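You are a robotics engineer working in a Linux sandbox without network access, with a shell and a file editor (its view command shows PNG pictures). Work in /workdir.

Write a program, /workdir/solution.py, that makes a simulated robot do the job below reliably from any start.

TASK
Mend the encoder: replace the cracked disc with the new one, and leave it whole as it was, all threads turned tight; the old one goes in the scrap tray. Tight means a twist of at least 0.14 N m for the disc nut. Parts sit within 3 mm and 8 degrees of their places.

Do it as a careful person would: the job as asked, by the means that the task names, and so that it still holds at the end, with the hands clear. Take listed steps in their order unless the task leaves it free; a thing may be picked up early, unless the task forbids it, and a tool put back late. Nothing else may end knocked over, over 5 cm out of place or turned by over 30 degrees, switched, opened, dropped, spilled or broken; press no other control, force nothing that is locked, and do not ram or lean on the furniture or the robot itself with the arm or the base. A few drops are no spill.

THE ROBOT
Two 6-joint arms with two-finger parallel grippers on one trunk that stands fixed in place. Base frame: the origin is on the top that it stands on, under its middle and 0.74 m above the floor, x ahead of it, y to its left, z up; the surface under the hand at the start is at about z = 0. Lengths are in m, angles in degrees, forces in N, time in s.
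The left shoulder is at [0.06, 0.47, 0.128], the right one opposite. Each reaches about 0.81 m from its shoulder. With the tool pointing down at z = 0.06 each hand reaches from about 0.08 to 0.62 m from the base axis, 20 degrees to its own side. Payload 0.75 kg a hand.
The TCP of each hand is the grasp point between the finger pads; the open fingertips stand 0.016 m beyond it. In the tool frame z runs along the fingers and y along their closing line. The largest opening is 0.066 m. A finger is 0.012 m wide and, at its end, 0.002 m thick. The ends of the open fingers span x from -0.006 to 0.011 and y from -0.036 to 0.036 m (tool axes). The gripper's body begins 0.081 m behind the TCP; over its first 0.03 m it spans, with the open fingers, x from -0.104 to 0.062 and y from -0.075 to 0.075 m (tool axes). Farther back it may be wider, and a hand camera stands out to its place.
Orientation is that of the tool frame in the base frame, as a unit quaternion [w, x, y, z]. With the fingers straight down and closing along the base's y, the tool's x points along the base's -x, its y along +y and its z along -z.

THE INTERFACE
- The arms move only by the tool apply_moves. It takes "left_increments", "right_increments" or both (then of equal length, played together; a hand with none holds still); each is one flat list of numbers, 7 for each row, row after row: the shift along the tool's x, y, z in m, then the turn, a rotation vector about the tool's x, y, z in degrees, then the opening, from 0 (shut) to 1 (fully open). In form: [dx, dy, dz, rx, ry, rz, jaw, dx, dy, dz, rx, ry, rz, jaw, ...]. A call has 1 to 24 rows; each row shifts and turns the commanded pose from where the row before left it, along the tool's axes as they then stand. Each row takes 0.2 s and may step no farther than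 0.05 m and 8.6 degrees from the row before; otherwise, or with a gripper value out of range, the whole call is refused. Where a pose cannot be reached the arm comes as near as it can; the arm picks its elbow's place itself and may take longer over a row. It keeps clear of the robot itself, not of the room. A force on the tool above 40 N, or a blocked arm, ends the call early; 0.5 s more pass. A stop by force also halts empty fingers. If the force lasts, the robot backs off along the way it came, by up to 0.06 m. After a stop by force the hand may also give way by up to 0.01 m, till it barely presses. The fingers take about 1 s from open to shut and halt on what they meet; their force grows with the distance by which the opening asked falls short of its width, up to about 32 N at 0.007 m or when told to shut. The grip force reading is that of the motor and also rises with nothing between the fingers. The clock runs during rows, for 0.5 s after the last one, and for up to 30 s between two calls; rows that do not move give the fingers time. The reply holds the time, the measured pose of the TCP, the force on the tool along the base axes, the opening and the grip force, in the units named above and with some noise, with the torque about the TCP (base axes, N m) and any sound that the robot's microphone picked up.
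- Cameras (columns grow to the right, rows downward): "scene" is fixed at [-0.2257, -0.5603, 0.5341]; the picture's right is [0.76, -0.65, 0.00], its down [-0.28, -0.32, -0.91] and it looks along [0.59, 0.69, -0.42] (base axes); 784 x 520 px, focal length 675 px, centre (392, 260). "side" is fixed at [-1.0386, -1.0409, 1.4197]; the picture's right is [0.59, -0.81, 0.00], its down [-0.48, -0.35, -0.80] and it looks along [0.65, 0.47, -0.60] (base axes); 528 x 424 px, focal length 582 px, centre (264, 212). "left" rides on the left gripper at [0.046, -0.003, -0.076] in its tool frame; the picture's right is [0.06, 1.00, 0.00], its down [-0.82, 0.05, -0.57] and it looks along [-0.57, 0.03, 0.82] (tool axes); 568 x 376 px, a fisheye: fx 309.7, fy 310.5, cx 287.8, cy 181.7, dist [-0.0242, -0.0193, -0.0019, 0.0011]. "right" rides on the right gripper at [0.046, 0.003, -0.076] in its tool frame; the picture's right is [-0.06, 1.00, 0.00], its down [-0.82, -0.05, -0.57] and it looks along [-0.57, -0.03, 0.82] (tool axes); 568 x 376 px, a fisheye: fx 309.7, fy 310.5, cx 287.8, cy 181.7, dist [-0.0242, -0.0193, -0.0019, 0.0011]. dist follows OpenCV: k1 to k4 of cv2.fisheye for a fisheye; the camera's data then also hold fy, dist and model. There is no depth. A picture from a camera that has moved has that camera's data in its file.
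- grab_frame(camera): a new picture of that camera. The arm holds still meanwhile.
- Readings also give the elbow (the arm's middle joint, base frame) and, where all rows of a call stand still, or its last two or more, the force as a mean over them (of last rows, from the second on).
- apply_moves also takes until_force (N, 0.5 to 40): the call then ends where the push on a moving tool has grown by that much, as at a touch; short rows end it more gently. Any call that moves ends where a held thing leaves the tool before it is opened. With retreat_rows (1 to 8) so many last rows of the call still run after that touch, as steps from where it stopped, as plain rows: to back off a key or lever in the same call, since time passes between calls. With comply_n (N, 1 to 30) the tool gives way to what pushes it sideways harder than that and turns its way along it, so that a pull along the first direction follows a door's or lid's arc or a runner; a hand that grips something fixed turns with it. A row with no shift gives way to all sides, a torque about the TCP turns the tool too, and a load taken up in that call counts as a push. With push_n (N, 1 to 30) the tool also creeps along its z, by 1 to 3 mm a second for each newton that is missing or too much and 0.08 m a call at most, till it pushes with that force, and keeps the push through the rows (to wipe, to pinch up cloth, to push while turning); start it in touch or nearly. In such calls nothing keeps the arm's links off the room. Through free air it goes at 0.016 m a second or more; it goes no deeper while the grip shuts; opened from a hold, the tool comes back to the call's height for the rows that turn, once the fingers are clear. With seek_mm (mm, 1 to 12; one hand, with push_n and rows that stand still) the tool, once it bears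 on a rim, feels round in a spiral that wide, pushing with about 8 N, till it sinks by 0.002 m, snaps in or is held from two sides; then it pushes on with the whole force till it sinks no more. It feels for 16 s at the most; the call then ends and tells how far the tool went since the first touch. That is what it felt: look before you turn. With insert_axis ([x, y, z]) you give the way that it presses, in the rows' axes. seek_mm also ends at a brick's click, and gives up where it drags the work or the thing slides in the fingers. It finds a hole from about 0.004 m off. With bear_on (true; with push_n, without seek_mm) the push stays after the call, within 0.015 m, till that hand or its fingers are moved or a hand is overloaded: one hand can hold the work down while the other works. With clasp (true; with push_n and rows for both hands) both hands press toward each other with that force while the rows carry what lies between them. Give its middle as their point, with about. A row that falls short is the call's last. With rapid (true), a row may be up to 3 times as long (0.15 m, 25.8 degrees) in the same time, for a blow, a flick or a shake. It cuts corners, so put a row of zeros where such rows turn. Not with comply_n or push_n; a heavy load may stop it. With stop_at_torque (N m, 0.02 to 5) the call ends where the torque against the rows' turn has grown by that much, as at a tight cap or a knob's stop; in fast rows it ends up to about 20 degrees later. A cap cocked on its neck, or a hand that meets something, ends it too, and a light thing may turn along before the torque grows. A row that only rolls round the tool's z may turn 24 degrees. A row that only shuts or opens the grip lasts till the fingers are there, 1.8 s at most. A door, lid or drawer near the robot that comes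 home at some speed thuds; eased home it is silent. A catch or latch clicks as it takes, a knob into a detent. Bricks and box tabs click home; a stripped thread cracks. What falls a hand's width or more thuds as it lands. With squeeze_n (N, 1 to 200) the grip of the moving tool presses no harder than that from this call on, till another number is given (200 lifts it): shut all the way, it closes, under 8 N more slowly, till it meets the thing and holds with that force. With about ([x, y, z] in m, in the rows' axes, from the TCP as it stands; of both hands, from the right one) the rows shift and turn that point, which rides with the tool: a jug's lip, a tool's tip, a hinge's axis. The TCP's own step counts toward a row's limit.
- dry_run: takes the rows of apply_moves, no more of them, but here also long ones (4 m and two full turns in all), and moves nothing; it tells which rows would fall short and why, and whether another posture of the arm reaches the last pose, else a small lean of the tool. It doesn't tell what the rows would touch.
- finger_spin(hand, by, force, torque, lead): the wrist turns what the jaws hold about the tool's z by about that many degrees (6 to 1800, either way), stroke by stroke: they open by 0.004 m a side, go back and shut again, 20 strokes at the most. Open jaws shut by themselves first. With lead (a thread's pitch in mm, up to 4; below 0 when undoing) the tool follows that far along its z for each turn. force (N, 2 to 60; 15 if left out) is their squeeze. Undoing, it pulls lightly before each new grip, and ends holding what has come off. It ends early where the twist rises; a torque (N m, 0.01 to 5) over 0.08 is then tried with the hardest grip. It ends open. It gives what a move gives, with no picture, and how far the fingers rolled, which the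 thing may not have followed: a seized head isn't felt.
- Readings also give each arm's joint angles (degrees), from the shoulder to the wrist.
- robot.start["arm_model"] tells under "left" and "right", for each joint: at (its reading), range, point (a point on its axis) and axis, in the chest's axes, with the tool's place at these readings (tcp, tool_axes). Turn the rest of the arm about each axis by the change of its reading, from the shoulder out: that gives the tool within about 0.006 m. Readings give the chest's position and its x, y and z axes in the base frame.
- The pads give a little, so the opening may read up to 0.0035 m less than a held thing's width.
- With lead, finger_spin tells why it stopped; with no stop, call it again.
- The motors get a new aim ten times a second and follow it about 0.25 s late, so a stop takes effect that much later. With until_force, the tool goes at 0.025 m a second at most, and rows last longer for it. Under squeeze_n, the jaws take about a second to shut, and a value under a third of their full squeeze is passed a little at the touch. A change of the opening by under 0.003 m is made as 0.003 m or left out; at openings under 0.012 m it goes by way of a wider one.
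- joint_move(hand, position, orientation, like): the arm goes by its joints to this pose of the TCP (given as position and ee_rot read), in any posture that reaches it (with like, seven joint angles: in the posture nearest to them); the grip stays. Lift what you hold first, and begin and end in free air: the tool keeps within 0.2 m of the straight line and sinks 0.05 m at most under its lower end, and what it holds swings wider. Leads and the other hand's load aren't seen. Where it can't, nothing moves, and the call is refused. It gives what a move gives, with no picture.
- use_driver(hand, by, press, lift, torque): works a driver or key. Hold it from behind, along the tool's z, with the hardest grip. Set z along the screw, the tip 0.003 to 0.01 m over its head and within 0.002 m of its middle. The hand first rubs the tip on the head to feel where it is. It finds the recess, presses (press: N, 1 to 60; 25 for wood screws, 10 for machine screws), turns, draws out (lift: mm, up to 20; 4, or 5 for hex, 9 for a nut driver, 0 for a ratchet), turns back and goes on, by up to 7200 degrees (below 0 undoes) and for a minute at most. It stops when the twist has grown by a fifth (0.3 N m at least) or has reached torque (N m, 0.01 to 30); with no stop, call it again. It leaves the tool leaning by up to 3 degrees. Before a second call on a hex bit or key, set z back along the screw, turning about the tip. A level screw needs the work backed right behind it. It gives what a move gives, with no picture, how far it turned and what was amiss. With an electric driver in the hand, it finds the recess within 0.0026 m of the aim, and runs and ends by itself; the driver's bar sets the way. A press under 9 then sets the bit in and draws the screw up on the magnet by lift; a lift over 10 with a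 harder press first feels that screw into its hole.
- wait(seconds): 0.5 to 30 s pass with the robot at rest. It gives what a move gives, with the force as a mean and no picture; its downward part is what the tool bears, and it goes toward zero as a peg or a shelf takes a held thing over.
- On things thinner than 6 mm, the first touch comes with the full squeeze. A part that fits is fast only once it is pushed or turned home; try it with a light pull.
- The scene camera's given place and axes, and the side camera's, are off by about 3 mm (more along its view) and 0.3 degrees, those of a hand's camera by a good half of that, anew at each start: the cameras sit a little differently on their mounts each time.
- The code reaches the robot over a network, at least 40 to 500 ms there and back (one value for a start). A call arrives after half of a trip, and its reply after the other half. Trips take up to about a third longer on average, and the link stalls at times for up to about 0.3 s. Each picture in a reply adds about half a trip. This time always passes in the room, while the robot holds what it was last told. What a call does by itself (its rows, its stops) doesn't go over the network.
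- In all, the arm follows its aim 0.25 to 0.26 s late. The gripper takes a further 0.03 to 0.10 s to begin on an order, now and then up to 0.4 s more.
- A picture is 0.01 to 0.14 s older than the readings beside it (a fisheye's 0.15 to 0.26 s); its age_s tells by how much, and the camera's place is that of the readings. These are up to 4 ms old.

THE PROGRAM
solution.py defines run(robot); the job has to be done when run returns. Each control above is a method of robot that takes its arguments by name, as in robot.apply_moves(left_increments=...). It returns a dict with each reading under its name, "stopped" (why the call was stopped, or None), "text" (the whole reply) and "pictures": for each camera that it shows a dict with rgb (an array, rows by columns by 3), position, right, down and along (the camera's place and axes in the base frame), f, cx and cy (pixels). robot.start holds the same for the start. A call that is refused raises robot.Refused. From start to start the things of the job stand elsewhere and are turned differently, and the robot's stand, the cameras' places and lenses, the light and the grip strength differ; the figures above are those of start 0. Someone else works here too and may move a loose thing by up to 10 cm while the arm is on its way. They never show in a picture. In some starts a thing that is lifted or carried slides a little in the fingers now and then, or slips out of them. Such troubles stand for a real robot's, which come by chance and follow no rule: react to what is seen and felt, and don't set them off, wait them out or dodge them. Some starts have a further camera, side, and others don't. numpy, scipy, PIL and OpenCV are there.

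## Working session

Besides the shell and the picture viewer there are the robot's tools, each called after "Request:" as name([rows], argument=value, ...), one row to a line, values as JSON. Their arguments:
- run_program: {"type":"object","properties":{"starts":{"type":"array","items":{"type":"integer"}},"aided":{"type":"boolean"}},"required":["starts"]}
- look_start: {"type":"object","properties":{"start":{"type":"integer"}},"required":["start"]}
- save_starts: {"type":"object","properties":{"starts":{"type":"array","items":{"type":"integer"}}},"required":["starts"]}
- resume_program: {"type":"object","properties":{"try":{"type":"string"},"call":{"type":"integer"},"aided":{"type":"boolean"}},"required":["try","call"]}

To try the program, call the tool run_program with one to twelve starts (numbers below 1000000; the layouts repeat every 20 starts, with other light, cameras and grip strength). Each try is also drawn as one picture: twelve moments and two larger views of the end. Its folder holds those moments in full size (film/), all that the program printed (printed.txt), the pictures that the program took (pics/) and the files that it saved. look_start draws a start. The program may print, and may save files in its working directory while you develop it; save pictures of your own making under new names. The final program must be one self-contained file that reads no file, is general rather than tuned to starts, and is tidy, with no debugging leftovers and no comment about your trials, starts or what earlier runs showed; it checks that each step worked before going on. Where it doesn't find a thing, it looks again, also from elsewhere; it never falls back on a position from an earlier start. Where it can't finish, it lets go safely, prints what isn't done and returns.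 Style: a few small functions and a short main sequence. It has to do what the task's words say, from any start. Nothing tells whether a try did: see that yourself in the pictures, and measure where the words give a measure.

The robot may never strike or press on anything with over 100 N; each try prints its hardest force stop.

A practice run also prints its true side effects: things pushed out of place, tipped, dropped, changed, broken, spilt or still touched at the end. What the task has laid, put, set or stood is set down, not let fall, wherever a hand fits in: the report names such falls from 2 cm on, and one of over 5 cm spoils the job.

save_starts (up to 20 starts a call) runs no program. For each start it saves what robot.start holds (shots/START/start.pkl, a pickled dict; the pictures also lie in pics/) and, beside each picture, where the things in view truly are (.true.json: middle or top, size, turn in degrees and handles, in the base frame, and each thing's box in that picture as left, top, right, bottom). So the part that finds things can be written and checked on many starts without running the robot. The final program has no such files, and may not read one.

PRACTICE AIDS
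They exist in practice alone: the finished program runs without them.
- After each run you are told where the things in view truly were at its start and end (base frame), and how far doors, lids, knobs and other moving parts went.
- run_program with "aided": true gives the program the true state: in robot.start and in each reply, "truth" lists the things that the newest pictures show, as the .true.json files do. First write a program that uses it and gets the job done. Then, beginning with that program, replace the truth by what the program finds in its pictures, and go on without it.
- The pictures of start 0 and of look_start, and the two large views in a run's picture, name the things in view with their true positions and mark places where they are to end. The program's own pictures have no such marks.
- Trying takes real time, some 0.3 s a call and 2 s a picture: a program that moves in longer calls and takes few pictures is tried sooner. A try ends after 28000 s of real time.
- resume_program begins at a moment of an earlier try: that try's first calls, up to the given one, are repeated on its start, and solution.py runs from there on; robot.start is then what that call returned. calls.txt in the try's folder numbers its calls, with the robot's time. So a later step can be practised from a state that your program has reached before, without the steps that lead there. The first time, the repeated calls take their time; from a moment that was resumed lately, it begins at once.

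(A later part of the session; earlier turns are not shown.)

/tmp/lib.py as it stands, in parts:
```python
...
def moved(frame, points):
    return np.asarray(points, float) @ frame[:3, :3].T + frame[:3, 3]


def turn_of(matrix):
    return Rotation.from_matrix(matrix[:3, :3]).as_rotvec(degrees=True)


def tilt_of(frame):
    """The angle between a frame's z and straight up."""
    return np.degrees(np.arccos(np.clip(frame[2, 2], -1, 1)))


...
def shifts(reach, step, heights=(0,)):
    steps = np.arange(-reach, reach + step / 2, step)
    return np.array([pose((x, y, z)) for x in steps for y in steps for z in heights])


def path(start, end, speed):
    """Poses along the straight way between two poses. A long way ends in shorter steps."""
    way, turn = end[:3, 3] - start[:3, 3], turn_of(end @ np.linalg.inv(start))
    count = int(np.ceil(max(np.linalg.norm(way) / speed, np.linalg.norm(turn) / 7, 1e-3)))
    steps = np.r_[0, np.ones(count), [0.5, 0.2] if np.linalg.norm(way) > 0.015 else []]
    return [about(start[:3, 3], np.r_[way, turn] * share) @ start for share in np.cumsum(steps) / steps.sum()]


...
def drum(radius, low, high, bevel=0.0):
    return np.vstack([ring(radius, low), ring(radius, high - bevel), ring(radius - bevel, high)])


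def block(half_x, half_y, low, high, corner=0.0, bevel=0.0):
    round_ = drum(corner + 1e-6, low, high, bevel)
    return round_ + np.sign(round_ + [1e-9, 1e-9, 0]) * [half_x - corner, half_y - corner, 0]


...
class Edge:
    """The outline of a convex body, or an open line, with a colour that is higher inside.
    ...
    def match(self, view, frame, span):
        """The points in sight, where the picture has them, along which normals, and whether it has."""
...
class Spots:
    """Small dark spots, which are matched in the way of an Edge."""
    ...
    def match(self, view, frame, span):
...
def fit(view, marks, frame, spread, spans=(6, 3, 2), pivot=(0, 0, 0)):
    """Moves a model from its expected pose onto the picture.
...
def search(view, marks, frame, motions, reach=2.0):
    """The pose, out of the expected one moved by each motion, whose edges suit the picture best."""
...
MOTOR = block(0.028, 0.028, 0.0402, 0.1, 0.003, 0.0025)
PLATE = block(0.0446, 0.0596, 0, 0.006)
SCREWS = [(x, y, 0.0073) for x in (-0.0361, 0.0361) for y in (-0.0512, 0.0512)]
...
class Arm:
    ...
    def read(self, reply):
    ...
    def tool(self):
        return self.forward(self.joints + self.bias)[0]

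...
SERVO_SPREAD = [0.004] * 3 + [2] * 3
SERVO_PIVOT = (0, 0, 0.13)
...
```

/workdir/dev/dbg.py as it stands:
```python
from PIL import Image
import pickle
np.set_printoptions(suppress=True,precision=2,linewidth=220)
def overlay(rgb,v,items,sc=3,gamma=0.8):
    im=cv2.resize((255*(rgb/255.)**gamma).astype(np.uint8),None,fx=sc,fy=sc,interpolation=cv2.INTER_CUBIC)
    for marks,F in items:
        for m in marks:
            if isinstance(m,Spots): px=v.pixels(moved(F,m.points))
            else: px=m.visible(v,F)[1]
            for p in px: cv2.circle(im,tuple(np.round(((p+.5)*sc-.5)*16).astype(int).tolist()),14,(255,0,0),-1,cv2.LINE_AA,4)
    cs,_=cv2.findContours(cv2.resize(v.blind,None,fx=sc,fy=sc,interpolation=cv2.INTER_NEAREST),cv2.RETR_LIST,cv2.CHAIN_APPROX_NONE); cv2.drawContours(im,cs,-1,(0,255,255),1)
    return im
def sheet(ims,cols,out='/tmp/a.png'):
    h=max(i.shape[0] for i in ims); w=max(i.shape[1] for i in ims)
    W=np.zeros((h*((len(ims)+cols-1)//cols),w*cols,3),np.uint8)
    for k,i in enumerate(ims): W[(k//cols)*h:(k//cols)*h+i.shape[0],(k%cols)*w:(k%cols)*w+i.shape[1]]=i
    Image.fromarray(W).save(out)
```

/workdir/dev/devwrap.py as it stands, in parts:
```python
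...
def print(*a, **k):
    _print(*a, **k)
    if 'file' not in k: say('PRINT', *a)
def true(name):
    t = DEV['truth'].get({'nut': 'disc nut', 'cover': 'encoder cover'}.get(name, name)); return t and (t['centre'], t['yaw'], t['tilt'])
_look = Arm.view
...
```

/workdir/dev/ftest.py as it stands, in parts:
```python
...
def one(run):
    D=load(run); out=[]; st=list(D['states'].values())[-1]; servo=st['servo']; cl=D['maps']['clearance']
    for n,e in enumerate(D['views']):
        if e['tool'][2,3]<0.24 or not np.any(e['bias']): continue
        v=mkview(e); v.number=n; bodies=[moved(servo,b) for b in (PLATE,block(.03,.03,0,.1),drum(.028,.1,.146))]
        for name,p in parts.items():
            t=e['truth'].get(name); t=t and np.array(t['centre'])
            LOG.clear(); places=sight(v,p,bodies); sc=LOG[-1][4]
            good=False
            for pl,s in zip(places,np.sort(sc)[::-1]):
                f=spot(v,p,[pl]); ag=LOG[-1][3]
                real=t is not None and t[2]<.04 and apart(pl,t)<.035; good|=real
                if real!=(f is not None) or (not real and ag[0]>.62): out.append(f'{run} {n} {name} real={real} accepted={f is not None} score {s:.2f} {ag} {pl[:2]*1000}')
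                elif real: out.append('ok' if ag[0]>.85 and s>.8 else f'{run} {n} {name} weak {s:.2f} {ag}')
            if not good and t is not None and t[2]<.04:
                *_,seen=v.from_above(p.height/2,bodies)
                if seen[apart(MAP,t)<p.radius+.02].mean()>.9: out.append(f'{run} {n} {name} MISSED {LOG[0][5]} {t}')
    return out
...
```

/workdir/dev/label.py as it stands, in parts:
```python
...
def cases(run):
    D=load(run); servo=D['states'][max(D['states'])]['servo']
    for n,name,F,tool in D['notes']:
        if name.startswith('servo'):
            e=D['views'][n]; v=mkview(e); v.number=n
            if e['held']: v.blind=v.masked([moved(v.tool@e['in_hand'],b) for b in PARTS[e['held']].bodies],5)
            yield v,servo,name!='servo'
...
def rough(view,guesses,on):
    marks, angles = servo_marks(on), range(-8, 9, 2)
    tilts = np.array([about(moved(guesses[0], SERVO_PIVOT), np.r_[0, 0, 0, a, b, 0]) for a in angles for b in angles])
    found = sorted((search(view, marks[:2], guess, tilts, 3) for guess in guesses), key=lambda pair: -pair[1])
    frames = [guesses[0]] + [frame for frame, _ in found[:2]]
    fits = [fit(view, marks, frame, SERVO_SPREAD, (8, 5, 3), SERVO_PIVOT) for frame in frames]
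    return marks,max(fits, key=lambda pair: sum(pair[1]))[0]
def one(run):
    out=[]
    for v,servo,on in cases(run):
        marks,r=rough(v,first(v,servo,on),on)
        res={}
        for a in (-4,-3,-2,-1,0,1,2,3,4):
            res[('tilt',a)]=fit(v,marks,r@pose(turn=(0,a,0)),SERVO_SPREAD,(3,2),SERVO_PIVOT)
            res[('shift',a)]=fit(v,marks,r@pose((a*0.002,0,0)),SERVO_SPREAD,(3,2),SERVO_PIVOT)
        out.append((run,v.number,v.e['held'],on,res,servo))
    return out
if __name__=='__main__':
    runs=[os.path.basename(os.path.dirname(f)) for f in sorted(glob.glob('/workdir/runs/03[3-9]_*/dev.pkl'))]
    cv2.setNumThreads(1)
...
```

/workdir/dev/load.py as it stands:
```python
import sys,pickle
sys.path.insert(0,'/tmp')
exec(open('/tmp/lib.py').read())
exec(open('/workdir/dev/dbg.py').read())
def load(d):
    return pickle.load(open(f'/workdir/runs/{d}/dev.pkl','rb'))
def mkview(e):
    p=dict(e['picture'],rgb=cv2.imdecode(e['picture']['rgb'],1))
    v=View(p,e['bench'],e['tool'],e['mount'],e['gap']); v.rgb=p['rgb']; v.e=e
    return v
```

View /tmp/a.png

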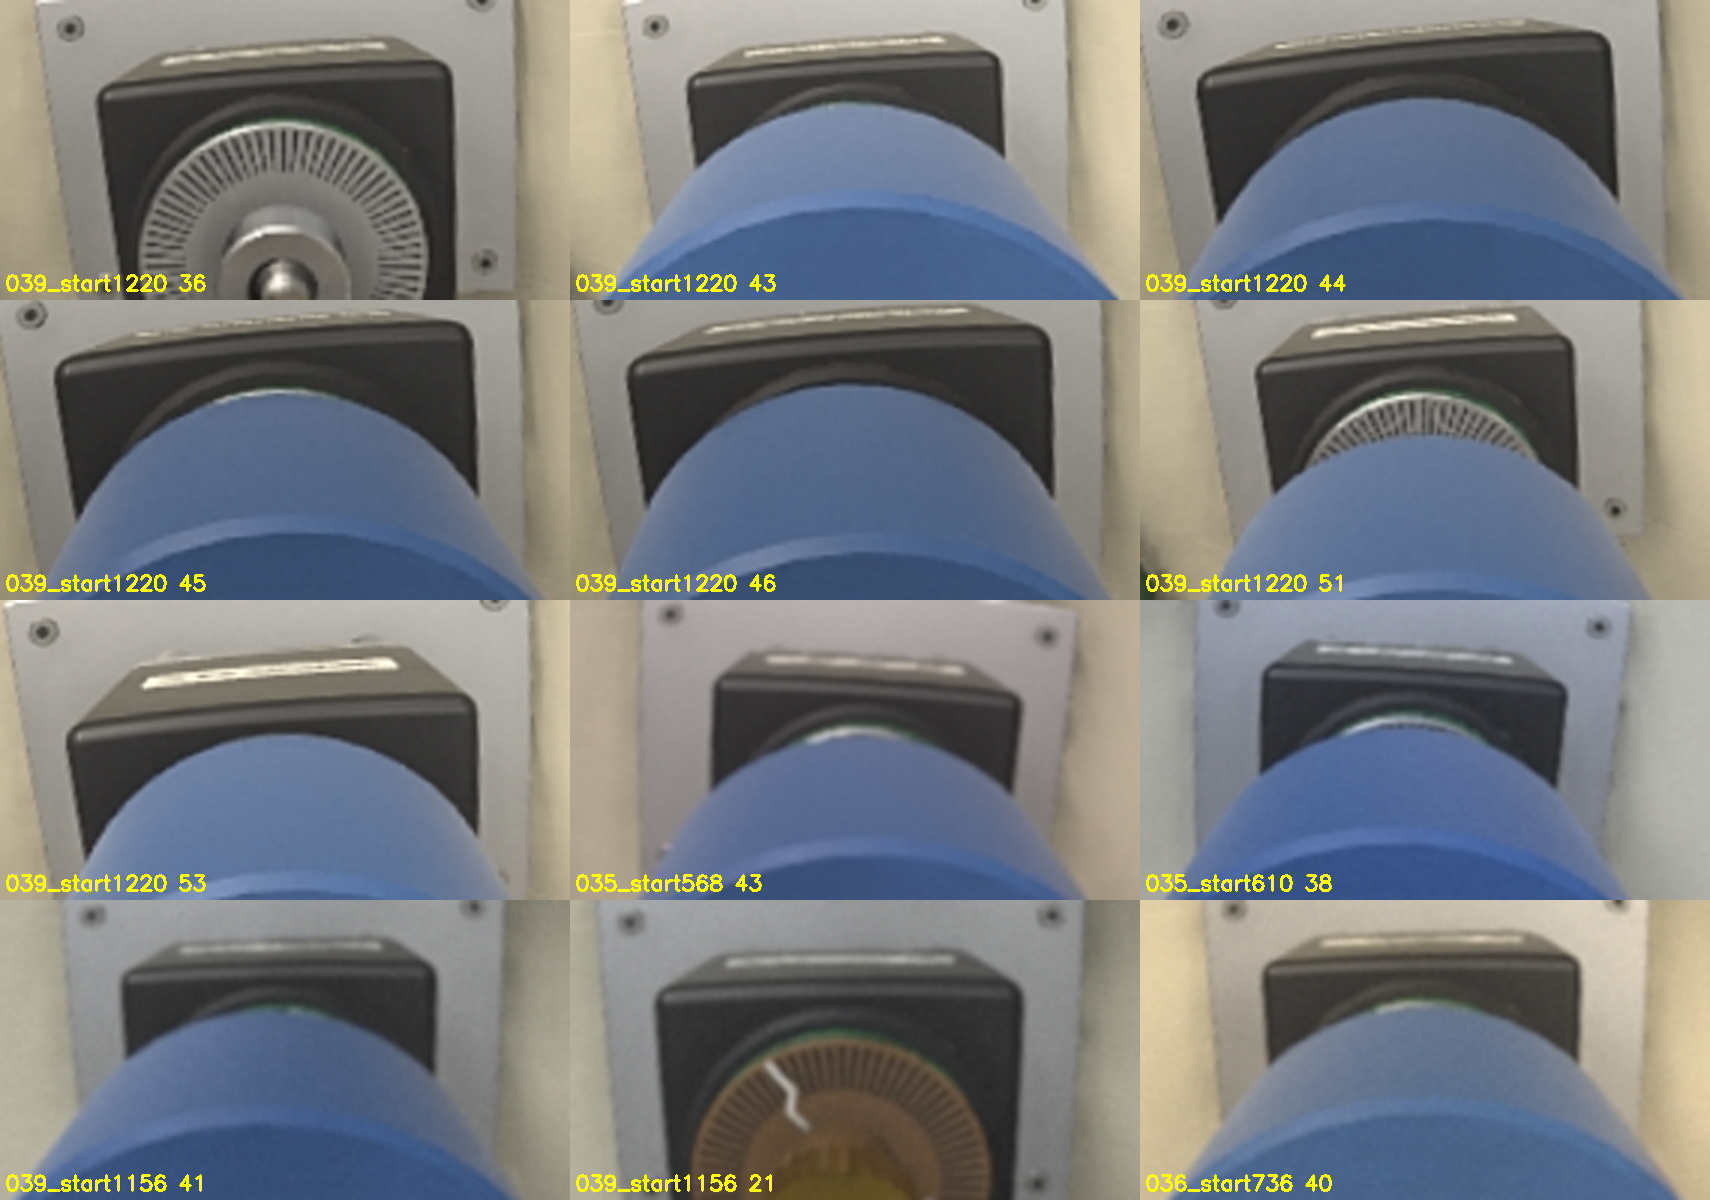

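```bash
cd /workdir; cat > dev/label2.py <<'E'
src=open('/workdir/dev/label.py').read(); exec(src[:src.index('def one(run)')])
LABEL=block(0.028,0.019,0.0402,0.07)
def variant(mask,rim,half=0.0255,noise=3.0):
    def marks(cover_on):
        top=[drum(0.02745,0.1,0.146,0.0003)] if cover_on else [drum(0.022,0.105,0.116),drum(0.012,0.116,0.149)]
        m=[Edge(MOTOR,(-1,0,0),0.1,top+[LABEL]*mask),Edge(PLATE,(0,1,0),0.02,[MOTOR]+top,3.0),Spots(SCREWS,[MOTOR]+top)]
        if rim and not cover_on: m=m+[Edge(block(half,half,0.1,0.1,0.002),(-1,0,0),0.05,top,noise)]
        return m+[Edge(top[0],(0,1,-1),0.1)]*cover_on
    return marks
VAR=dict(old=variant(0,0),mask=variant(1,0),rim=variant(0,1),both=variant(1,1))
def one(run):
    global servo_marks
    out=[]; D=load(run)
    true_axis=[t for t in D['start'].get('truth',[]) if t['name']=='encoder cover']
    true_axis=np.array(true_axis[0]['centre'][:2]) if true_axis else None
    for v,servo,on in cases(run):
        res={}
        for k,f in VAR.items():
            servo_marks=f
            marks=f(on); top=marks[-1 if on else 0]
            g=[servo,search(v,[top],servo,shifts(0.02,0.002,(-0.008,0,0.008)),3)[0]]
            marks,r=rough(v,g,on)
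            res[k]=fit(v,marks,r,SERVO_SPREAD,(3,2),SERVO_PIVOT)
        part=[v.tool@np.linalg.inv(tool)@F for n,name,F,tool in D['notes'] if n==v.number and name==v.e['held']]
        t=v.e['truth'].get({'nut':'disc nut','cover':'encoder cover'}.get(v.e['held'],v.e['held']))
        out.append((run,v.number,v.e['held'],on,res,servo,part[0] if part else None,t,true_axis))
    return out
if __name__=='__main__':
    runs=[os.path.basename(os.path.dirname(f)) for f in sorted(glob.glob('/workdir/runs/03[3-9]_*/dev.pkl'))]
    cv2.setNumThreads(1)
    R=sum(Pool(2).map(one,runs),[]); pickle.dump(R,open('/tmp/label2.pkl','wb')); print(len(R))
E
cat > dev/label3.py <<'E'
exec(open('/workdir/dev/load.py').read())
R=pickle.load(open('/tmp/label2.pkl','rb')); H={'cover':.023,'nut':.007,'new disc':.007}
names=list(R[0][4]); E={k:[] for k in names}; tags=[]
for run,n,held,on,res,servo,part,t,ax in R:
    if part is not None and t and ax is not None:
        tags.append((run,n,held))
        for k in names:
            c=moved(servo@np.linalg.inv(res[k][0])@part,(0,0,H[held]))-servo[:3,3]
            E[k].append((c[:2]-(np.array(t['centre'][:2])-ax))*1000)
for held in H:
    s=np.array([t[2]==held for t in tags])
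    for k in names:
        e=np.array(E[k])[s]; print(held,k,len(e),'mean',e.mean(0),'sd',e.std(0),'max',np.abs(e).max(0))
for i,t in enumerate(tags):
    if max(abs(E[k][i][0]) for k in names)>1.8: print(t,[(k,round(E[k][i][0],1)) for k in names])
for k in names:
    a=np.array([r[4][k][1][0] for r in R]); print(k,np.histogram(a,[0,.6,.75,.8,.85,.9,.95,1.01])[0],'rejected',sum(not(r[4][k][1][0]>.75 and max(r[4][k][1][1:3])>.7) for r in R))
    d=np.array([(moved(r[4][k][0],SERVO_PIVOT)-moved(r[4]['old'][0],SERVO_PIVOT))*1000 for r in R if not r[2]]); print('   unloaded vs old',d.mean(0),d.std(0),np.abs(d).max(0))
E
time OMP_NUM_THREADS=1 python3 dev/label2.py; python3 dev/label3.py
```

```text
461
cover old 79 mean [-0.29  0.02] sd [1.62 0.32] max [8.13 0.67]
cover mask 79 mean [-0.22  0.03] sd [1.18 0.32] max [9.35 0.69]
cover rim 79 mean [0.42 0.04] sd [2.1  0.31] max [5.83 0.7 ]
cover both 79 mean [1.36 0.01] sd [2.57 0.31] max [8.67 0.79]
nut old 69 mean [0.3  0.01] sd [1.19 0.31] max [9.08 0.56]
nut mask 69 mean [0.06 0.02] sd [0.29 0.31] max [0.58 0.58]
nut rim 69 mean [0.83 0.  ] sd [1.59 0.3 ] max [4.77 0.55]
nut both 69 mean [ 1.71 -0.01] sd [2.09 0.31] max [5.03 0.72]
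new disc old 87 mean [-11.13  19.51] sd [27.11 44.44] max [ 73.62 121.51]
new disc mask 87 mean [-11.49  19.52] sd [27.11 44.44] max [ 73.91 121.49]
new disc rim 87 mean [-10.95  19.51] sd [27.48 44.43] max [ 73.98 121.48]
new disc both 87 mean [-10.01  19.48] sd [27.95 44.45] max [ 74.02 121.49]
('033_start243', 31, 'new disc') [('old', np.float64(1.2)), ('mask', np.float64(0.8)), ('rim', np.float64(0.8)), ('both', np.float64(5.3))]
('034_start310', 0, 'new disc') [('old', np.float64(-73.1)), ('mask', np.float64(-73.4)), ('rim', np.float64(-73.8)), ('both', np.float64(-73.8))]
('034_start310', 1, 'new disc') [('old', np.float64(-73.0)), ('mask', np.float64(-73.4)), ('rim', np.float64(-73.5)), ('both', np.float64(-73.6))]
('034_start310', 2, 'new disc') [('old', np.float64(-73.2)), ('mask', np.float64(-73.5)), ('rim', np.float64(-73.8)), ('both', np.float64(-73.8))]
('034_start310', 3, 'new disc') [('old', np.float64(-73.2)), ('mask', np.float64(-73.5)), ('rim', np.float64(-73.7)), ('both', np.float64(-73.7))]
('034_start310', 4, 'new disc') [('old', np.float64(-72.5)), ('mask', np.float64(-73.0)), ('rim', np.float64(-73.2)), ('both', np.float64(-73.3))]
('034_start310', 5, 'new disc') [('old', np.float64(-73.6)), ('mask', np.float64(-73.9)), ('rim', np.float64(-74.0)), ('both', np.float64(-74.0))]
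('034_start310', 6, 'new disc') [('old', np.float64(-73.0)), ('mask', np.float64(-73.5)), ('rim', np.float64(-73.8)), ('both', np.float64(-73.9))]
('034_start310', 7, 'new disc') [('old', np.float64(-73.1)), ('mask', np.float64(-73.4)), ('rim', np.float64(-73.5)), ('both', np.float64(-73.5))]
('034_start310', 8, 'new disc') [('old', np.float64(-73.0)), ('mask', np.float64(-73.5)), ('rim', np.float64(-73.8)), ('both', np.float64(-73.9))]
('034_start310', 9, 'new disc') [('old', np.float64(-73.0)), ('mask', np.float64(-73.3)), ('rim', np.float64(-73.5)), ('both', np.float64(-73.5))]
('034_start310', 10, 'new disc') [('old', np.float64(-72.7)), ('mask', np.float64(-73.3)), ('rim', np.float64(-73.5)), ('both', np.float64(-73.5))]
('034_start310', 11, 'new disc') [('old', np.float64(-72.9)), ('mask', np.float64(-73.1)), ('rim', np.float64(-73.3)), ('both', np.float64(-73.3))]
('034_start310', 12, 'new disc') [('old', np.float64(-73.0)), ('mask', np.float64(-73.5)), ('rim', np.float64(-73.9)), ('both', np.float64(-74.0))]
('034_start310', 13, 'new disc') [('old', np.float64(-73.0)), ('mask', np.float64(-73.2)), ('rim', np.float64(-73.3)), ('both', np.float64(-73.4))]
('035_start400', 31, 'new disc') [('old', np.float64(1.2)), ('mask', np.float64(0.6)), ('rim', np.float64(5.0)), ('both', np.float64(5.2))]
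('035_start400', 32, 'new disc') [('old', np.float64(1.2)), ('mask', np.float64(0.8)), ('rim', np.float64(4.7)), ('both', np.float64(4.9))]
('035_start400', 36, 'nut') [('old', np.float64(0.9)), ('mask', np.float64(0.3)), ('rim', np.float64(0.2)), ('both', np.float64(4.7))]
('035_start400', 37, 'nut') [('old', np.float64(0.2)), ('mask', np.float64(-0.2)), ('rim', np.float64(-0.3)), ('both', np.float64(3.8))]
('035_start400', 40, 'cover') [('old', np.float64(-0.6)), ('mask', np.float64(-0.7)), ('rim', np.float64(4.9)), ('both', np.float64(4.7))]
('035_start421', 31, 'new disc') [('old', np.float64(1.1)), ('mask', np.float64(0.6)), ('rim', np.float64(5.0)), ('both', np.float64(5.2))]
('035_start421', 32, 'new disc') [('old', np.float64(0.5)), ('mask', np.float64(0.2)), ('rim', np.float64(4.2)), ('both', np.float64(4.4))]
('035_start421', 36, 'nut') [('old', np.float64(0.4)), ('mask', np.float64(-0.3)), ('rim', np.float64(4.2)), ('both', np.float64(4.3))]
('035_start421', 37, 'nut') [('old', np.float64(0.4)), ('mask', np.float64(0.1)), ('rim', np.float64(3.8)), ('both', np.float64(3.9))]
('035_start421', 38, 'nut') [('old', np.float64(0.6)), ('mask', np.float64(0.2)), ('rim', np.float64(0.2)), ('both', np.float64(4.4))]
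('035_start421', 41, 'cover') [('old', np.float64(-0.3)), ('mask', np.float64(-0.5)), ('rim', np.float64(5.2)), ('both', np.float64(4.7))]
('035_start442', 35, 'new disc') [('old', np.float64(0.3)), ('mask', np.float64(-0.2)), ('rim', np.float64(-0.3)), ('both', np.float64(4.2))]
('035_start442', 36, 'new disc') [('old', np.float64(0.5)), ('mask', np.float64(0.1)), ('rim', np.float64(0.2)), ('both', np.float64(4.2))]
('035_start442', 44, 'cover') [('old', np.float64(0.7)), ('mask', np.float64(-0.1)), ('rim', np.float64(-0.0)), ('both', np.float64(5.9))]
('035_start463', 31, 'new disc') [('old', np.float64(0.8)), ('mask', np.float64(0.3)), ('rim', np.float64(4.6)), ('both', np.float64(4.7))]
('035_start463', 40, 'cover') [('old', np.float64(0.3)), ('mask', np.float64(0.2)), ('rim', np.float64(5.8)), ('both', np.float64(5.6))]
('035_start505', 31, 'new disc') [('old', np.float64(0.8)), ('mask', np.float64(0.2)), ('rim', np.float64(0.2)), ('both', np.float64(4.8))]
('035_start505', 32, 'new disc') [('old', np.float64(0.7)), ('mask', np.float64(0.4)), ('rim', np.float64(0.4)), ('both', np.float64(4.5))]
('035_start505', 33, 'new disc') [('old', np.float64(0.3)), ('mask', np.float64(-0.1)), ('rim', np.float64(-0.1)), ('both', np.float64(4.1))]
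('035_start505', 37, 'nut') [('old', np.float64(0.8)), ('mask', np.float64(0.1)), ('rim', np.float64(0.0)), ('both', np.float64(4.2))]
('035_start505', 41, 'nut') [('old', np.float64(1.0)), ('mask', np.float64(0.5)), ('rim', np.float64(0.4)), ('both', np.float64(4.8))]
('035_start505', 42, 'nut') [('old', np.float64(0.0)), ('mask', np.float64(-0.2)), ('rim', np.float64(4.0)), ('both', np.float64(4.1))]
('035_start505', 46, 'cover') [('old', np.float64(-0.8)), ('mask', np.float64(-1.0)), ('rim', np.float64(4.7)), ('both', np.float64(4.7))]
('035_start526', 28, 'new disc') [('old', np.float64(0.7)), ('mask', np.float64(0.6)), ('rim', np.float64(5.2)), ('both', np.float64(5.1))]
('035_start526', 29, 'new disc') [('old', np.float64(0.0)), ('mask', np.float64(0.2)), ('rim', np.float64(4.6)), ('both', np.float64(4.5))]
('035_start526', 30, 'new disc') [('old', np.float64(0.5)), ('mask', np.float64(0.4)), ('rim', np.float64(0.2)), ('both', np.float64(5.0))]
('035_start526', 34, 'nut') [('old', np.float64(0.5)), ('mask', np.float64(-0.0)), ('rim', np.float64(-0.2)), ('both', np.float64(4.2))]
('035_start526', 35, 'nut') [('old', np.float64(0.5)), ('mask', np.float64(0.1)), ('rim', np.float64(-0.0)), ('both', np.float64(4.0))]
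('035_start526', 40, 'cover') [('old', np.float64(0.2)), ('mask', np.float64(0.2)), ('rim', np.float64(0.1)), ('both', np.float64(3.9))]
('035_start547', 31, 'new disc') [('old', np.float64(0.7)), ('mask', np.float64(0.3)), ('rim', np.float64(0.3)), ('both', np.float64(4.8))]
('035_start547', 32, 'new disc') [('old', np.float64(0.1)), ('mask', np.float64(-0.1)), ('rim', np.float64(-0.3)), ('both', np.float64(3.9))]
('035_start547', 36, 'nut') [('old', np.float64(0.0)), ('mask', np.float64(-0.5)), ('rim', np.float64(-0.4)), ('both', np.float64(4.0))]
('035_start547', 37, 'nut') [('old', np.float64(0.0)), ('mask', np.float64(-0.3)), ('rim', np.float64(3.4)), ('both', np.float64(3.7))]
('035_start547', 38, 'nut') [('old', np.float64(0.5)), ('mask', np.float64(0.1)), ('rim', np.float64(0.0)), ('both', np.float64(4.1))]
('035_start547', 44, 'cover') [('old', np.float64(0.3)), ('mask', np.float64(-0.6)), ('rim', np.float64(-0.6)), ('both', np.float64(5.0))]
('035_start589', 31, 'new disc') [('old', np.float64(1.5)), ('mask', np.float64(0.8)), ('rim', np.float64(4.5)), ('both', np.float64(5.4))]
('035_start589', 37, 'nut') [('old', np.float64(0.3)), ('mask', np.float64(-0.2)), ('rim', np.float64(4.1)), ('both', np.float64(4.1))]
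('035_start589', 38, 'nut') [('old', np.float64(-0.2)), ('mask', np.float64(-0.5)), ('rim', np.float64(3.3)), ('both', np.float64(3.5))]
('035_start589', 41, 'cover') [('old', np.float64(0.4)), ('mask', np.float64(-0.4)), ('rim', np.float64(4.8)), ('both', np.float64(4.9))]
('035_start610', 38, 'cover') [('old', np.float64(-0.4)), ('mask', np.float64(-0.5)), ('rim', np.float64(-0.8)), ('both', np.float64(5.3))]
('035_start631', 43, 'cover') [('old', np.float64(0.9)), ('mask', np.float64(-0.2)), ('rim', np.float64(-0.3)), ('both', np.float64(5.4))]
('036_start652', 31, 'new disc') [('old', np.float64(0.9)), ('mask', np.float64(0.5)), ('rim', np.float64(0.5)), ('both', np.float64(5.1))]
('036_start652', 32, 'new disc') [('old', np.float64(0.4)), ('mask', np.float64(0.2)), ('rim', np.float64(4.0)), ('both', np.float64(4.2))]
('036_start652', 36, 'nut') [('old', np.float64(0.8)), ('mask', np.float64(0.4)), ('rim', np.float64(0.5)), ('both', np.float64(5.0))]
('036_start652', 40, 'cover') [('old', np.float64(-0.1)), ('mask', np.float64(-0.3)), ('rim', np.float64(5.4)), ('both', np.float64(5.3))]
('036_start673', 41, 'cover') [('old', np.float64(0.5)), ('mask', np.float64(-0.4)), ('rim', np.float64(-0.5)), ('both', np.float64(5.1))]
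('036_start694', 31, 'new disc') [('old', np.float64(1.0)), ('mask', np.float64(0.2)), ('rim', np.float64(0.1)), ('both', np.float64(4.8))]
('036_start694', 32, 'new disc') [('old', np.float64(1.1)), ('mask', np.float64(0.8)), ('rim', np.float64(0.8)), ('both', np.float64(4.9))]
('036_start694', 36, 'nut') [('old', np.float64(1.1)), ('mask', np.float64(0.4)), ('rim', np.float64(4.8)), ('both', np.float64(4.9))]
('036_start694', 37, 'nut') [('old', np.float64(0.4)), ('mask', np.float64(0.1)), ('rim', np.float64(0.1)), ('both', np.float64(4.3))]
('036_start694', 40, 'cover') [('old', np.float64(-0.3)), ('mask', np.float64(-0.5)), ('rim', np.float64(-1.0)), ('both', np.float64(4.9))]
('036_start715', 42, 'nut') [('old', np.float64(0.7)), ('mask', np.float64(0.1)), ('rim', np.float64(4.4)), ('both', np.float64(4.5))]
('036_start715', 43, 'nut') [('old', np.float64(0.4)), ('mask', np.float64(0.0)), ('rim', np.float64(3.8)), ('both', np.float64(3.9))]
('036_start715', 46, 'cover') [('old', np.float64(0.1)), ('mask', np.float64(-0.0)), ('rim', np.float64(-0.6)), ('both', np.float64(5.3))]
('036_start736', 40, 'cover') [('old', np.float64(-0.2)), ('mask', np.float64(-0.3)), ('rim', np.float64(-0.8)), ('both', np.float64(5.2))]
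('036_start757', 32, 'new disc') [('old', np.float64(0.9)), ('mask', np.float64(0.6)), ('rim', np.float64(0.6)), ('both', np.float64(4.7))]
('036_start757', 37, 'nut') [('old', np.float64(-0.2)), ('mask', np.float64(-0.3)), ('rim', np.float64(-0.4)), ('both', np.float64(3.8))]
('036_start757', 40, 'cover') [('old', np.float64(0.8)), ('mask', np.float64(-0.1)), ('rim', np.float64(-0.2)), ('both', np.float64(5.4))]
('036_start799', 31, 'new disc') [('old', np.float64(0.7)), ('mask', np.float64(0.2)), ('rim', np.float64(4.4)), ('both', np.float64(4.6))]
('036_start799', 32, 'new disc') [('old', np.float64(0.7)), ('mask', np.float64(0.4)), ('rim', np.float64(4.3)), ('both', np.float64(4.5))]
('036_start799', 36, 'nut') [('old', np.float64(0.1)), ('mask', np.float64(-0.4)), ('rim', np.float64(3.5)), ('both', np.float64(3.9))]
('036_start799', 37, 'nut') [('old', np.float64(0.7)), ('mask', np.float64(0.4)), ('rim', np.float64(4.2)), ('both', np.float64(4.4))]
('036_start799', 38, 'nut') [('old', np.float64(0.3)), ('mask', np.float64(-0.0)), ('rim', np.float64(3.8)), ('both', np.float64(4.0))]
('036_start799', 39, 'nut') [('old', np.float64(0.5)), ('mask', np.float64(0.2)), ('rim', np.float64(3.9)), ('both', np.float64(4.1))]
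('036_start799', 42, 'cover') [('old', np.float64(0.4)), ('mask', np.float64(-0.2)), ('rim', np.float64(4.7)), ('both', np.float64(4.9))]
('036_start800', 31, 'new disc') [('old', np.float64(0.3)), ('mask', np.float64(-0.0)), ('rim', np.float64(0.1)), ('both', np.float64(4.6))]
('036_start800', 39, 'nut') [('old', np.float64(0.7)), ('mask', np.float64(0.5)), ('rim', np.float64(0.6)), ('both', np.float64(4.7))]
('036_start800', 42, 'cover') [('old', np.float64(-0.8)), ('mask', np.float64(-0.9)), ('rim', np.float64(-1.1)), ('both', np.float64(4.7))]
('036_start821', 31, 'new disc') [('old', np.float64(0.7)), ('mask', np.float64(0.2)), ('rim', np.float64(0.1)), ('both', np.float64(4.7))]
('036_start821', 32, 'new disc') [('old', np.float64(0.5)), ('mask', np.float64(0.3)), ('rim', np.float64(4.1)), ('both', np.float64(4.3))]
('036_start821', 41, 'cover') [('old', np.float64(0.7)), ('mask', np.float64(-0.1)), ('rim', np.float64(5.1)), ('both', np.float64(5.2))]
('036_start821', 42, 'cover') [('old', np.float64(-0.5)), ('mask', np.float64(-0.5)), ('rim', np.float64(3.6)), ('both', np.float64(3.5))]
('036_start842', 33, 'new disc') [('old', np.float64(1.2)), ('mask', np.float64(0.6)), ('rim', np.float64(0.5)), ('both', np.float64(4.8))]
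('036_start842', 34, 'new disc') [('old', np.float64(1.0)), ('mask', np.float64(0.8)), ('rim', np.float64(0.7)), ('both', np.float64(4.7))]
('036_start842', 35, 'new disc') [('old', np.float64(0.5)), ('mask', np.float64(-0.1)), ('rim', np.float64(-0.2)), ('both', np.float64(3.9))]
('036_start842', 36, 'new disc') [('old', np.float64(1.1)), ('mask', np.float64(0.8)), ('rim', np.float64(0.7)), ('both', np.float64(4.7))]
('036_start842', 41, 'nut') [('old', np.float64(0.4)), ('mask', np.float64(0.1)), ('rim', np.float64(3.9)), ('both', np.float64(4.1))]
('036_start842', 44, 'cover') [('old', np.float64(0.1)), ('mask', np.float64(-0.7)), ('rim', np.float64(4.8)), ('both', np.float64(4.9))]
('036_start863', 31, 'new disc') [('old', np.float64(0.8)), ('mask', np.float64(0.1)), ('rim', np.float64(4.5)), ('both', np.float64(4.7))]
('036_start863', 40, 'cover') [('old', np.float64(0.6)), ('mask', np.float64(-0.3)), ('rim', np.float64(4.8)), ('both', np.float64(4.9))]
('039_start1220', 36, 'nut') [('old', np.float64(-9.1)), ('mask', np.float64(-0.4)), ('rim', np.float64(-0.3)), ('both', np.float64(4.2))]
('039_start1220', 43, 'cover') [('old', np.float64(-6.5)), ('mask', np.float64(-0.5)), ('rim', np.float64(0.8)), ('both', np.float64(5.1))]
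('039_start1220', 44, 'cover') [('old', np.float64(-8.1)), ('mask', np.float64(-0.6)), ('rim', np.float64(-0.2)), ('both', np.float64(-0.4))]
('039_start1220', 45, 'cover') [('old', np.float64(-6.9)), ('mask', np.float64(-0.4)), ('rim', np.float64(-5.6)), ('both', np.float64(-0.2))]
('039_start1220', 46, 'cover') [('old', np.float64(-4.0)), ('mask', np.float64(-1.2)), ('rim', np.float64(-4.9)), ('both', np.float64(-0.9))]
('039_start1220', 47, 'cover') [('old', np.float64(-0.6)), ('mask', np.float64(-3.2)), ('rim', np.float64(-0.6)), ('both', np.float64(-2.8))]
('039_start1220', 51, 'cover') [('old', np.float64(5.3)), ('mask', np.float64(9.3)), ('rim', np.float64(5.0)), ('both', np.float64(8.7))]
old [  0   0   7   4   8  20 422] rejected 0
   unloaded vs old [0. 0. 0.] [0. 0. 0.] [0. 0. 0.]
mask [  0   0   0   0   1   3 457] rejected 0
   unloaded vs old [ 0.13 -0.   -0.03] [0.11 0.01 0.04] [0.37 0.05 0.19]
rim [  1   5  25  21  10  25 374] rejected 6
   unloaded vs old [ 0.12 -0.01 -0.01] [0.34 0.01 0.04] [3.21 0.1  0.32]
both [ 12  65  16   0   1   3 364] rejected 77
   unloaded vs old [ 0.03 -0.   -0.04] [0.75 0.03 0.06] [3.61 0.28 0.47]
real	1m54.934s
user	3m42.238s
sys	0m0.351s
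```

```bash
cd /workdir; python3 - <<'E'
exec(open('/workdir/dev/load.py').read())
R=pickle.load(open('/tmp/label2.pkl','rb')); H={'cover':.023,'nut':.007,'new disc':.007}
for run,n,held,on,res,servo,part,t,ax in R:
    f,a=res['mask']; e=None
    if part is not None and t and ax is not None:
        c=moved(servo@np.linalg.inv(f)@part,(0,0,H[held]))-servo[:3,3]; e=(c[:2]-(np.array(t['centre'][:2])-ax))*1000
    if a[0]<.95 or min(a[1:3])<.8 or (e is not None and 1.1<abs(e[0])<50): print(run,n,held,on,np.array(a),e,'tilt',turn_of(f@np.linalg.inv(servo)))
t=np.array([tilt_of(r[4]['mask'][0]) for r in R]); print(np.percentile(t,[50,90,99,100]))
E
```

```text
033_start286 16 None True [1.   0.97 0.   1.  ] None tilt [-0.28 -0.6  -0.08]
035_start463 16 None True [1.   0.73 1.   0.99] None tilt [0.04 0.09 0.03]
035_start526 29 new disc False [1.   0.99 0.  ] [0.21 0.18] tilt [0.08 0.07 0.09]
035_start547 16 None True [0.93 0.98 0.   1.  ] None tilt [0.07 0.21 0.72]
035_start610 16 None True [0.88 0.91 1.   1.  ] None tilt [ 0.38 -1.   -0.25]
036_start736 16 None True [1.  0.9 0.  1. ] None tilt [ 0.01  0.03 -0.08]
036_start736 43 None True [0.97 0.9  0.   1.  ] None tilt [-0.07  0.17  0.31]
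036_start799 16 None True [1.  0.9 0.  1. ] None tilt [-0.31 -0.26  0.79]
039_start1156 17 None True [0.95 1.   1.   0.97] None tilt [ 0.06 -0.05 -0.15]
039_start1220 45 cover False [0.94 1.   1.  ] [-0.36  0.34] tilt [ 0.04 -2.97  0.89]
039_start1220 46 cover False [0.98 1.   0.  ] [-1.23 -0.32] tilt [-0.01 -2.4   0.3 ]
039_start1220 47 cover False [0.98 0.98 0.  ] [-3.18 -0.47] tilt [ 0.04 -0.68  0.12]
039_start1220 51 cover False [1.   0.93 0.  ] [ 9.35 -0.02] tilt [ 0.09 -2.95  0.38]
[0.14 0.32 1.97 4.02]
```

```bash
cd /workdir; python3 - <<'E'
src=open('/workdir/dev/label2.py').read(); exec(src[:src.index('def one(run)')])
R=pickle.load(open('/tmp/label2.pkl','rb')); ims=[]
for run,n,held,on,res,servo,part,t,ax in R:
    f,a=res['mask']
    if a[2]<.8:
        v=[c[0] for c in cases(run) if c[0].number==n][0]
        m=VAR['mask'](on); print(run,n,held,on,np.array(a),'screws expected',len(m[2].match(v,f,2)[0])//2)
        im=overlay(v.rgb,v,[(m,f)],2); cv2.putText(im,f'{run} {n}',(300,380),0,1,(255,255,0),2); ims.append(im[:400,280:860])
sheet(ims,3)
E
```

```text
Traceback (most recent call last):
  File "<stdin>", line 1, in <module>
  File "<string>", line 1
    src=open('/workdir/dev/label.py').read(); exec(src[:src.index('
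                                                                  ^
SyntaxError: unterminated string literal (detected at line 1)
```

View /tmp/a.png

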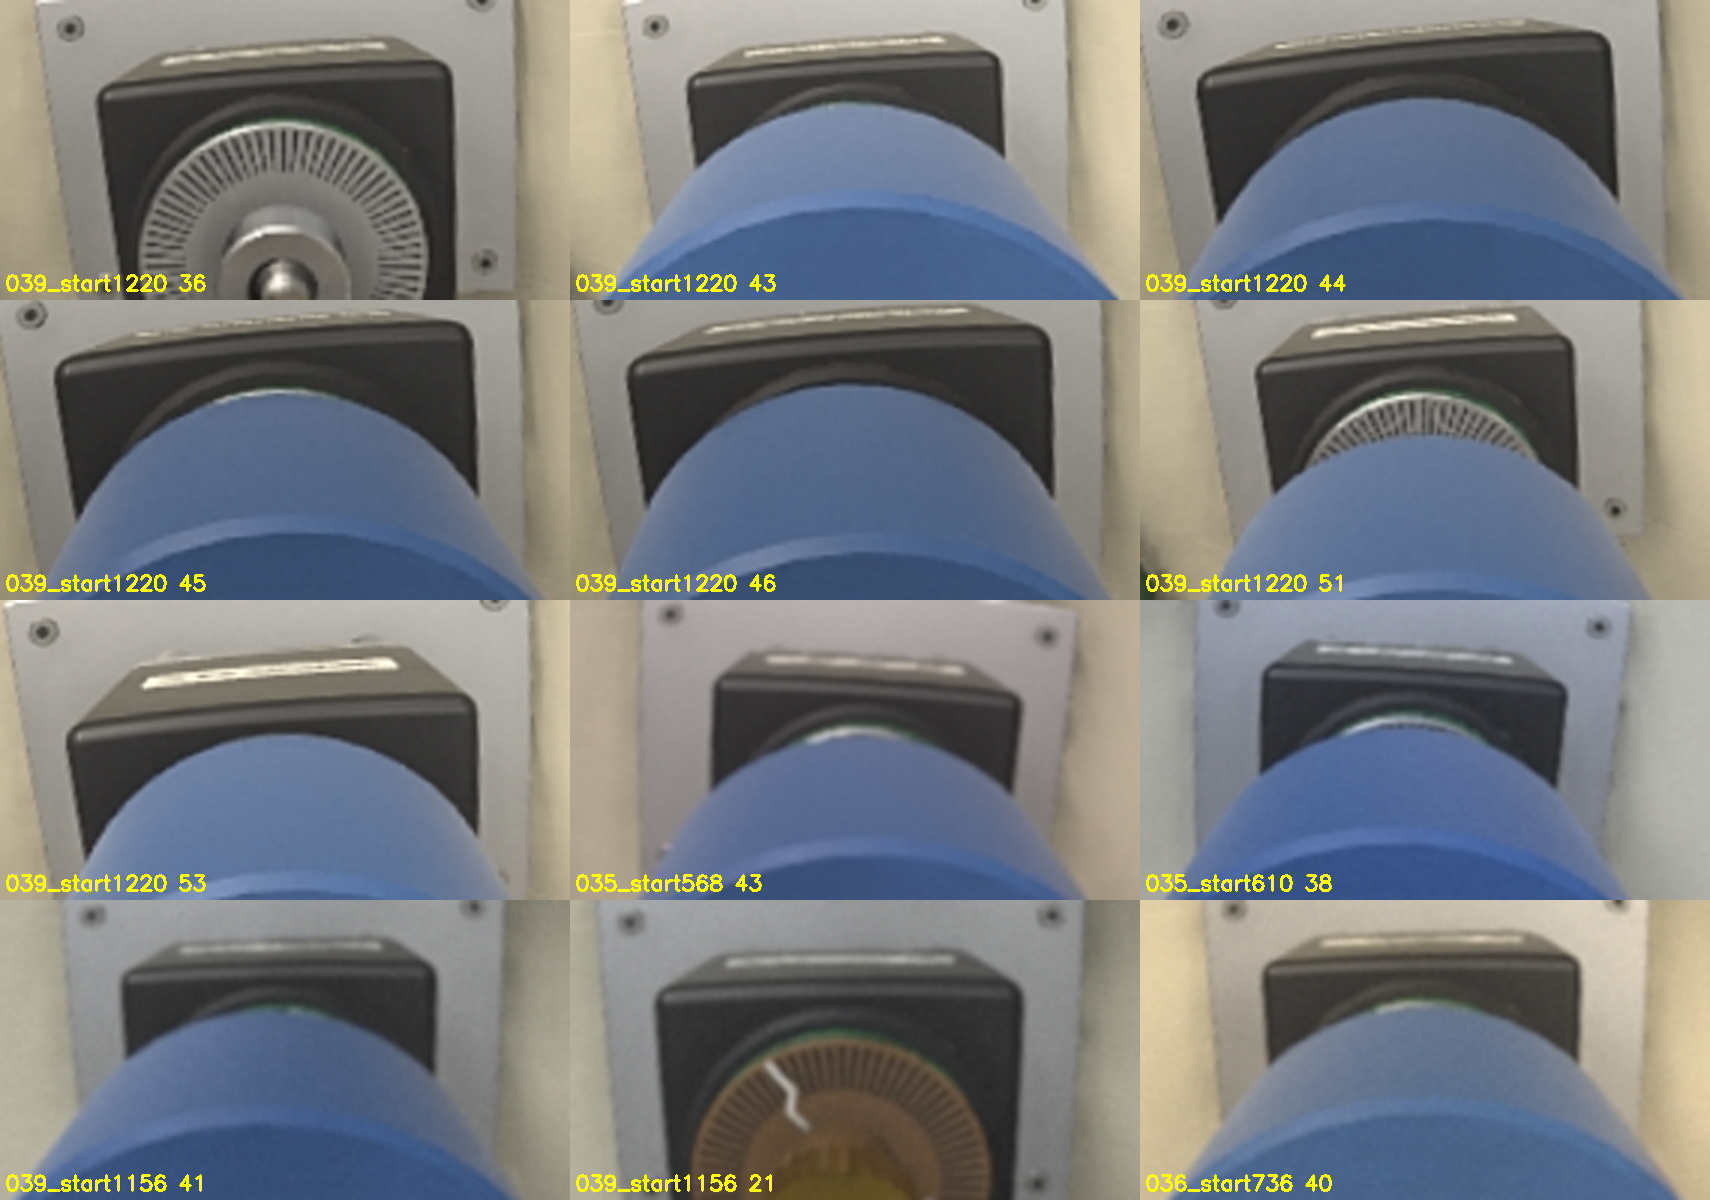

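```bash
cd /workdir; python3 - <<'E'
s2=open('/workdir/dev/label2.py').read(); exec(s2[:s2.rindex('def one(run)')])
R=pickle.load(open('/tmp/label2.pkl','rb')); ims=[]
for run,n,held,on,res,servo,part,t,ax in R:
    f,a=res['mask']
    if a[2]<.8:
        v=[c[0] for c in cases(run) if c[0].number==n][0]
        m=VAR['mask'](on); print(run,n,held,on,np.array(a),'screws expected',len(m[2].match(v,f,2)[0])//2)
        im=overlay(v.rgb,v,[(m,f)],2); cv2.putText(im,f'{run} {n}',(300,380),0,1,(255,255,0),2); ims.append(im[:400,280:860])
sheet(ims,3)
E
```

```text
033_start286 16 None True [1.   0.97 0.   1.  ] screws expected 0
035_start526 29 new disc False [1.   0.99 0.  ] screws expected 0
035_start547 16 None True [0.93 0.98 0.   1.  ] screws expected 0
036_start736 16 None True [1.  0.9 0.  1. ] screws expected 0
036_start736 43 None True [0.97 0.9  0.   1.  ] screws expected 0
036_start799 16 None True [1.  0.9 0.  1. ] screws expected 0
039_start1220 46 cover False [0.98 1.   0.  ] screws expected 0
039_start1220 47 cover False [0.98 0.98 0.  ] screws expected 0
039_start1220 51 cover False [1.   0.93 0.  ] screws expected 1
```

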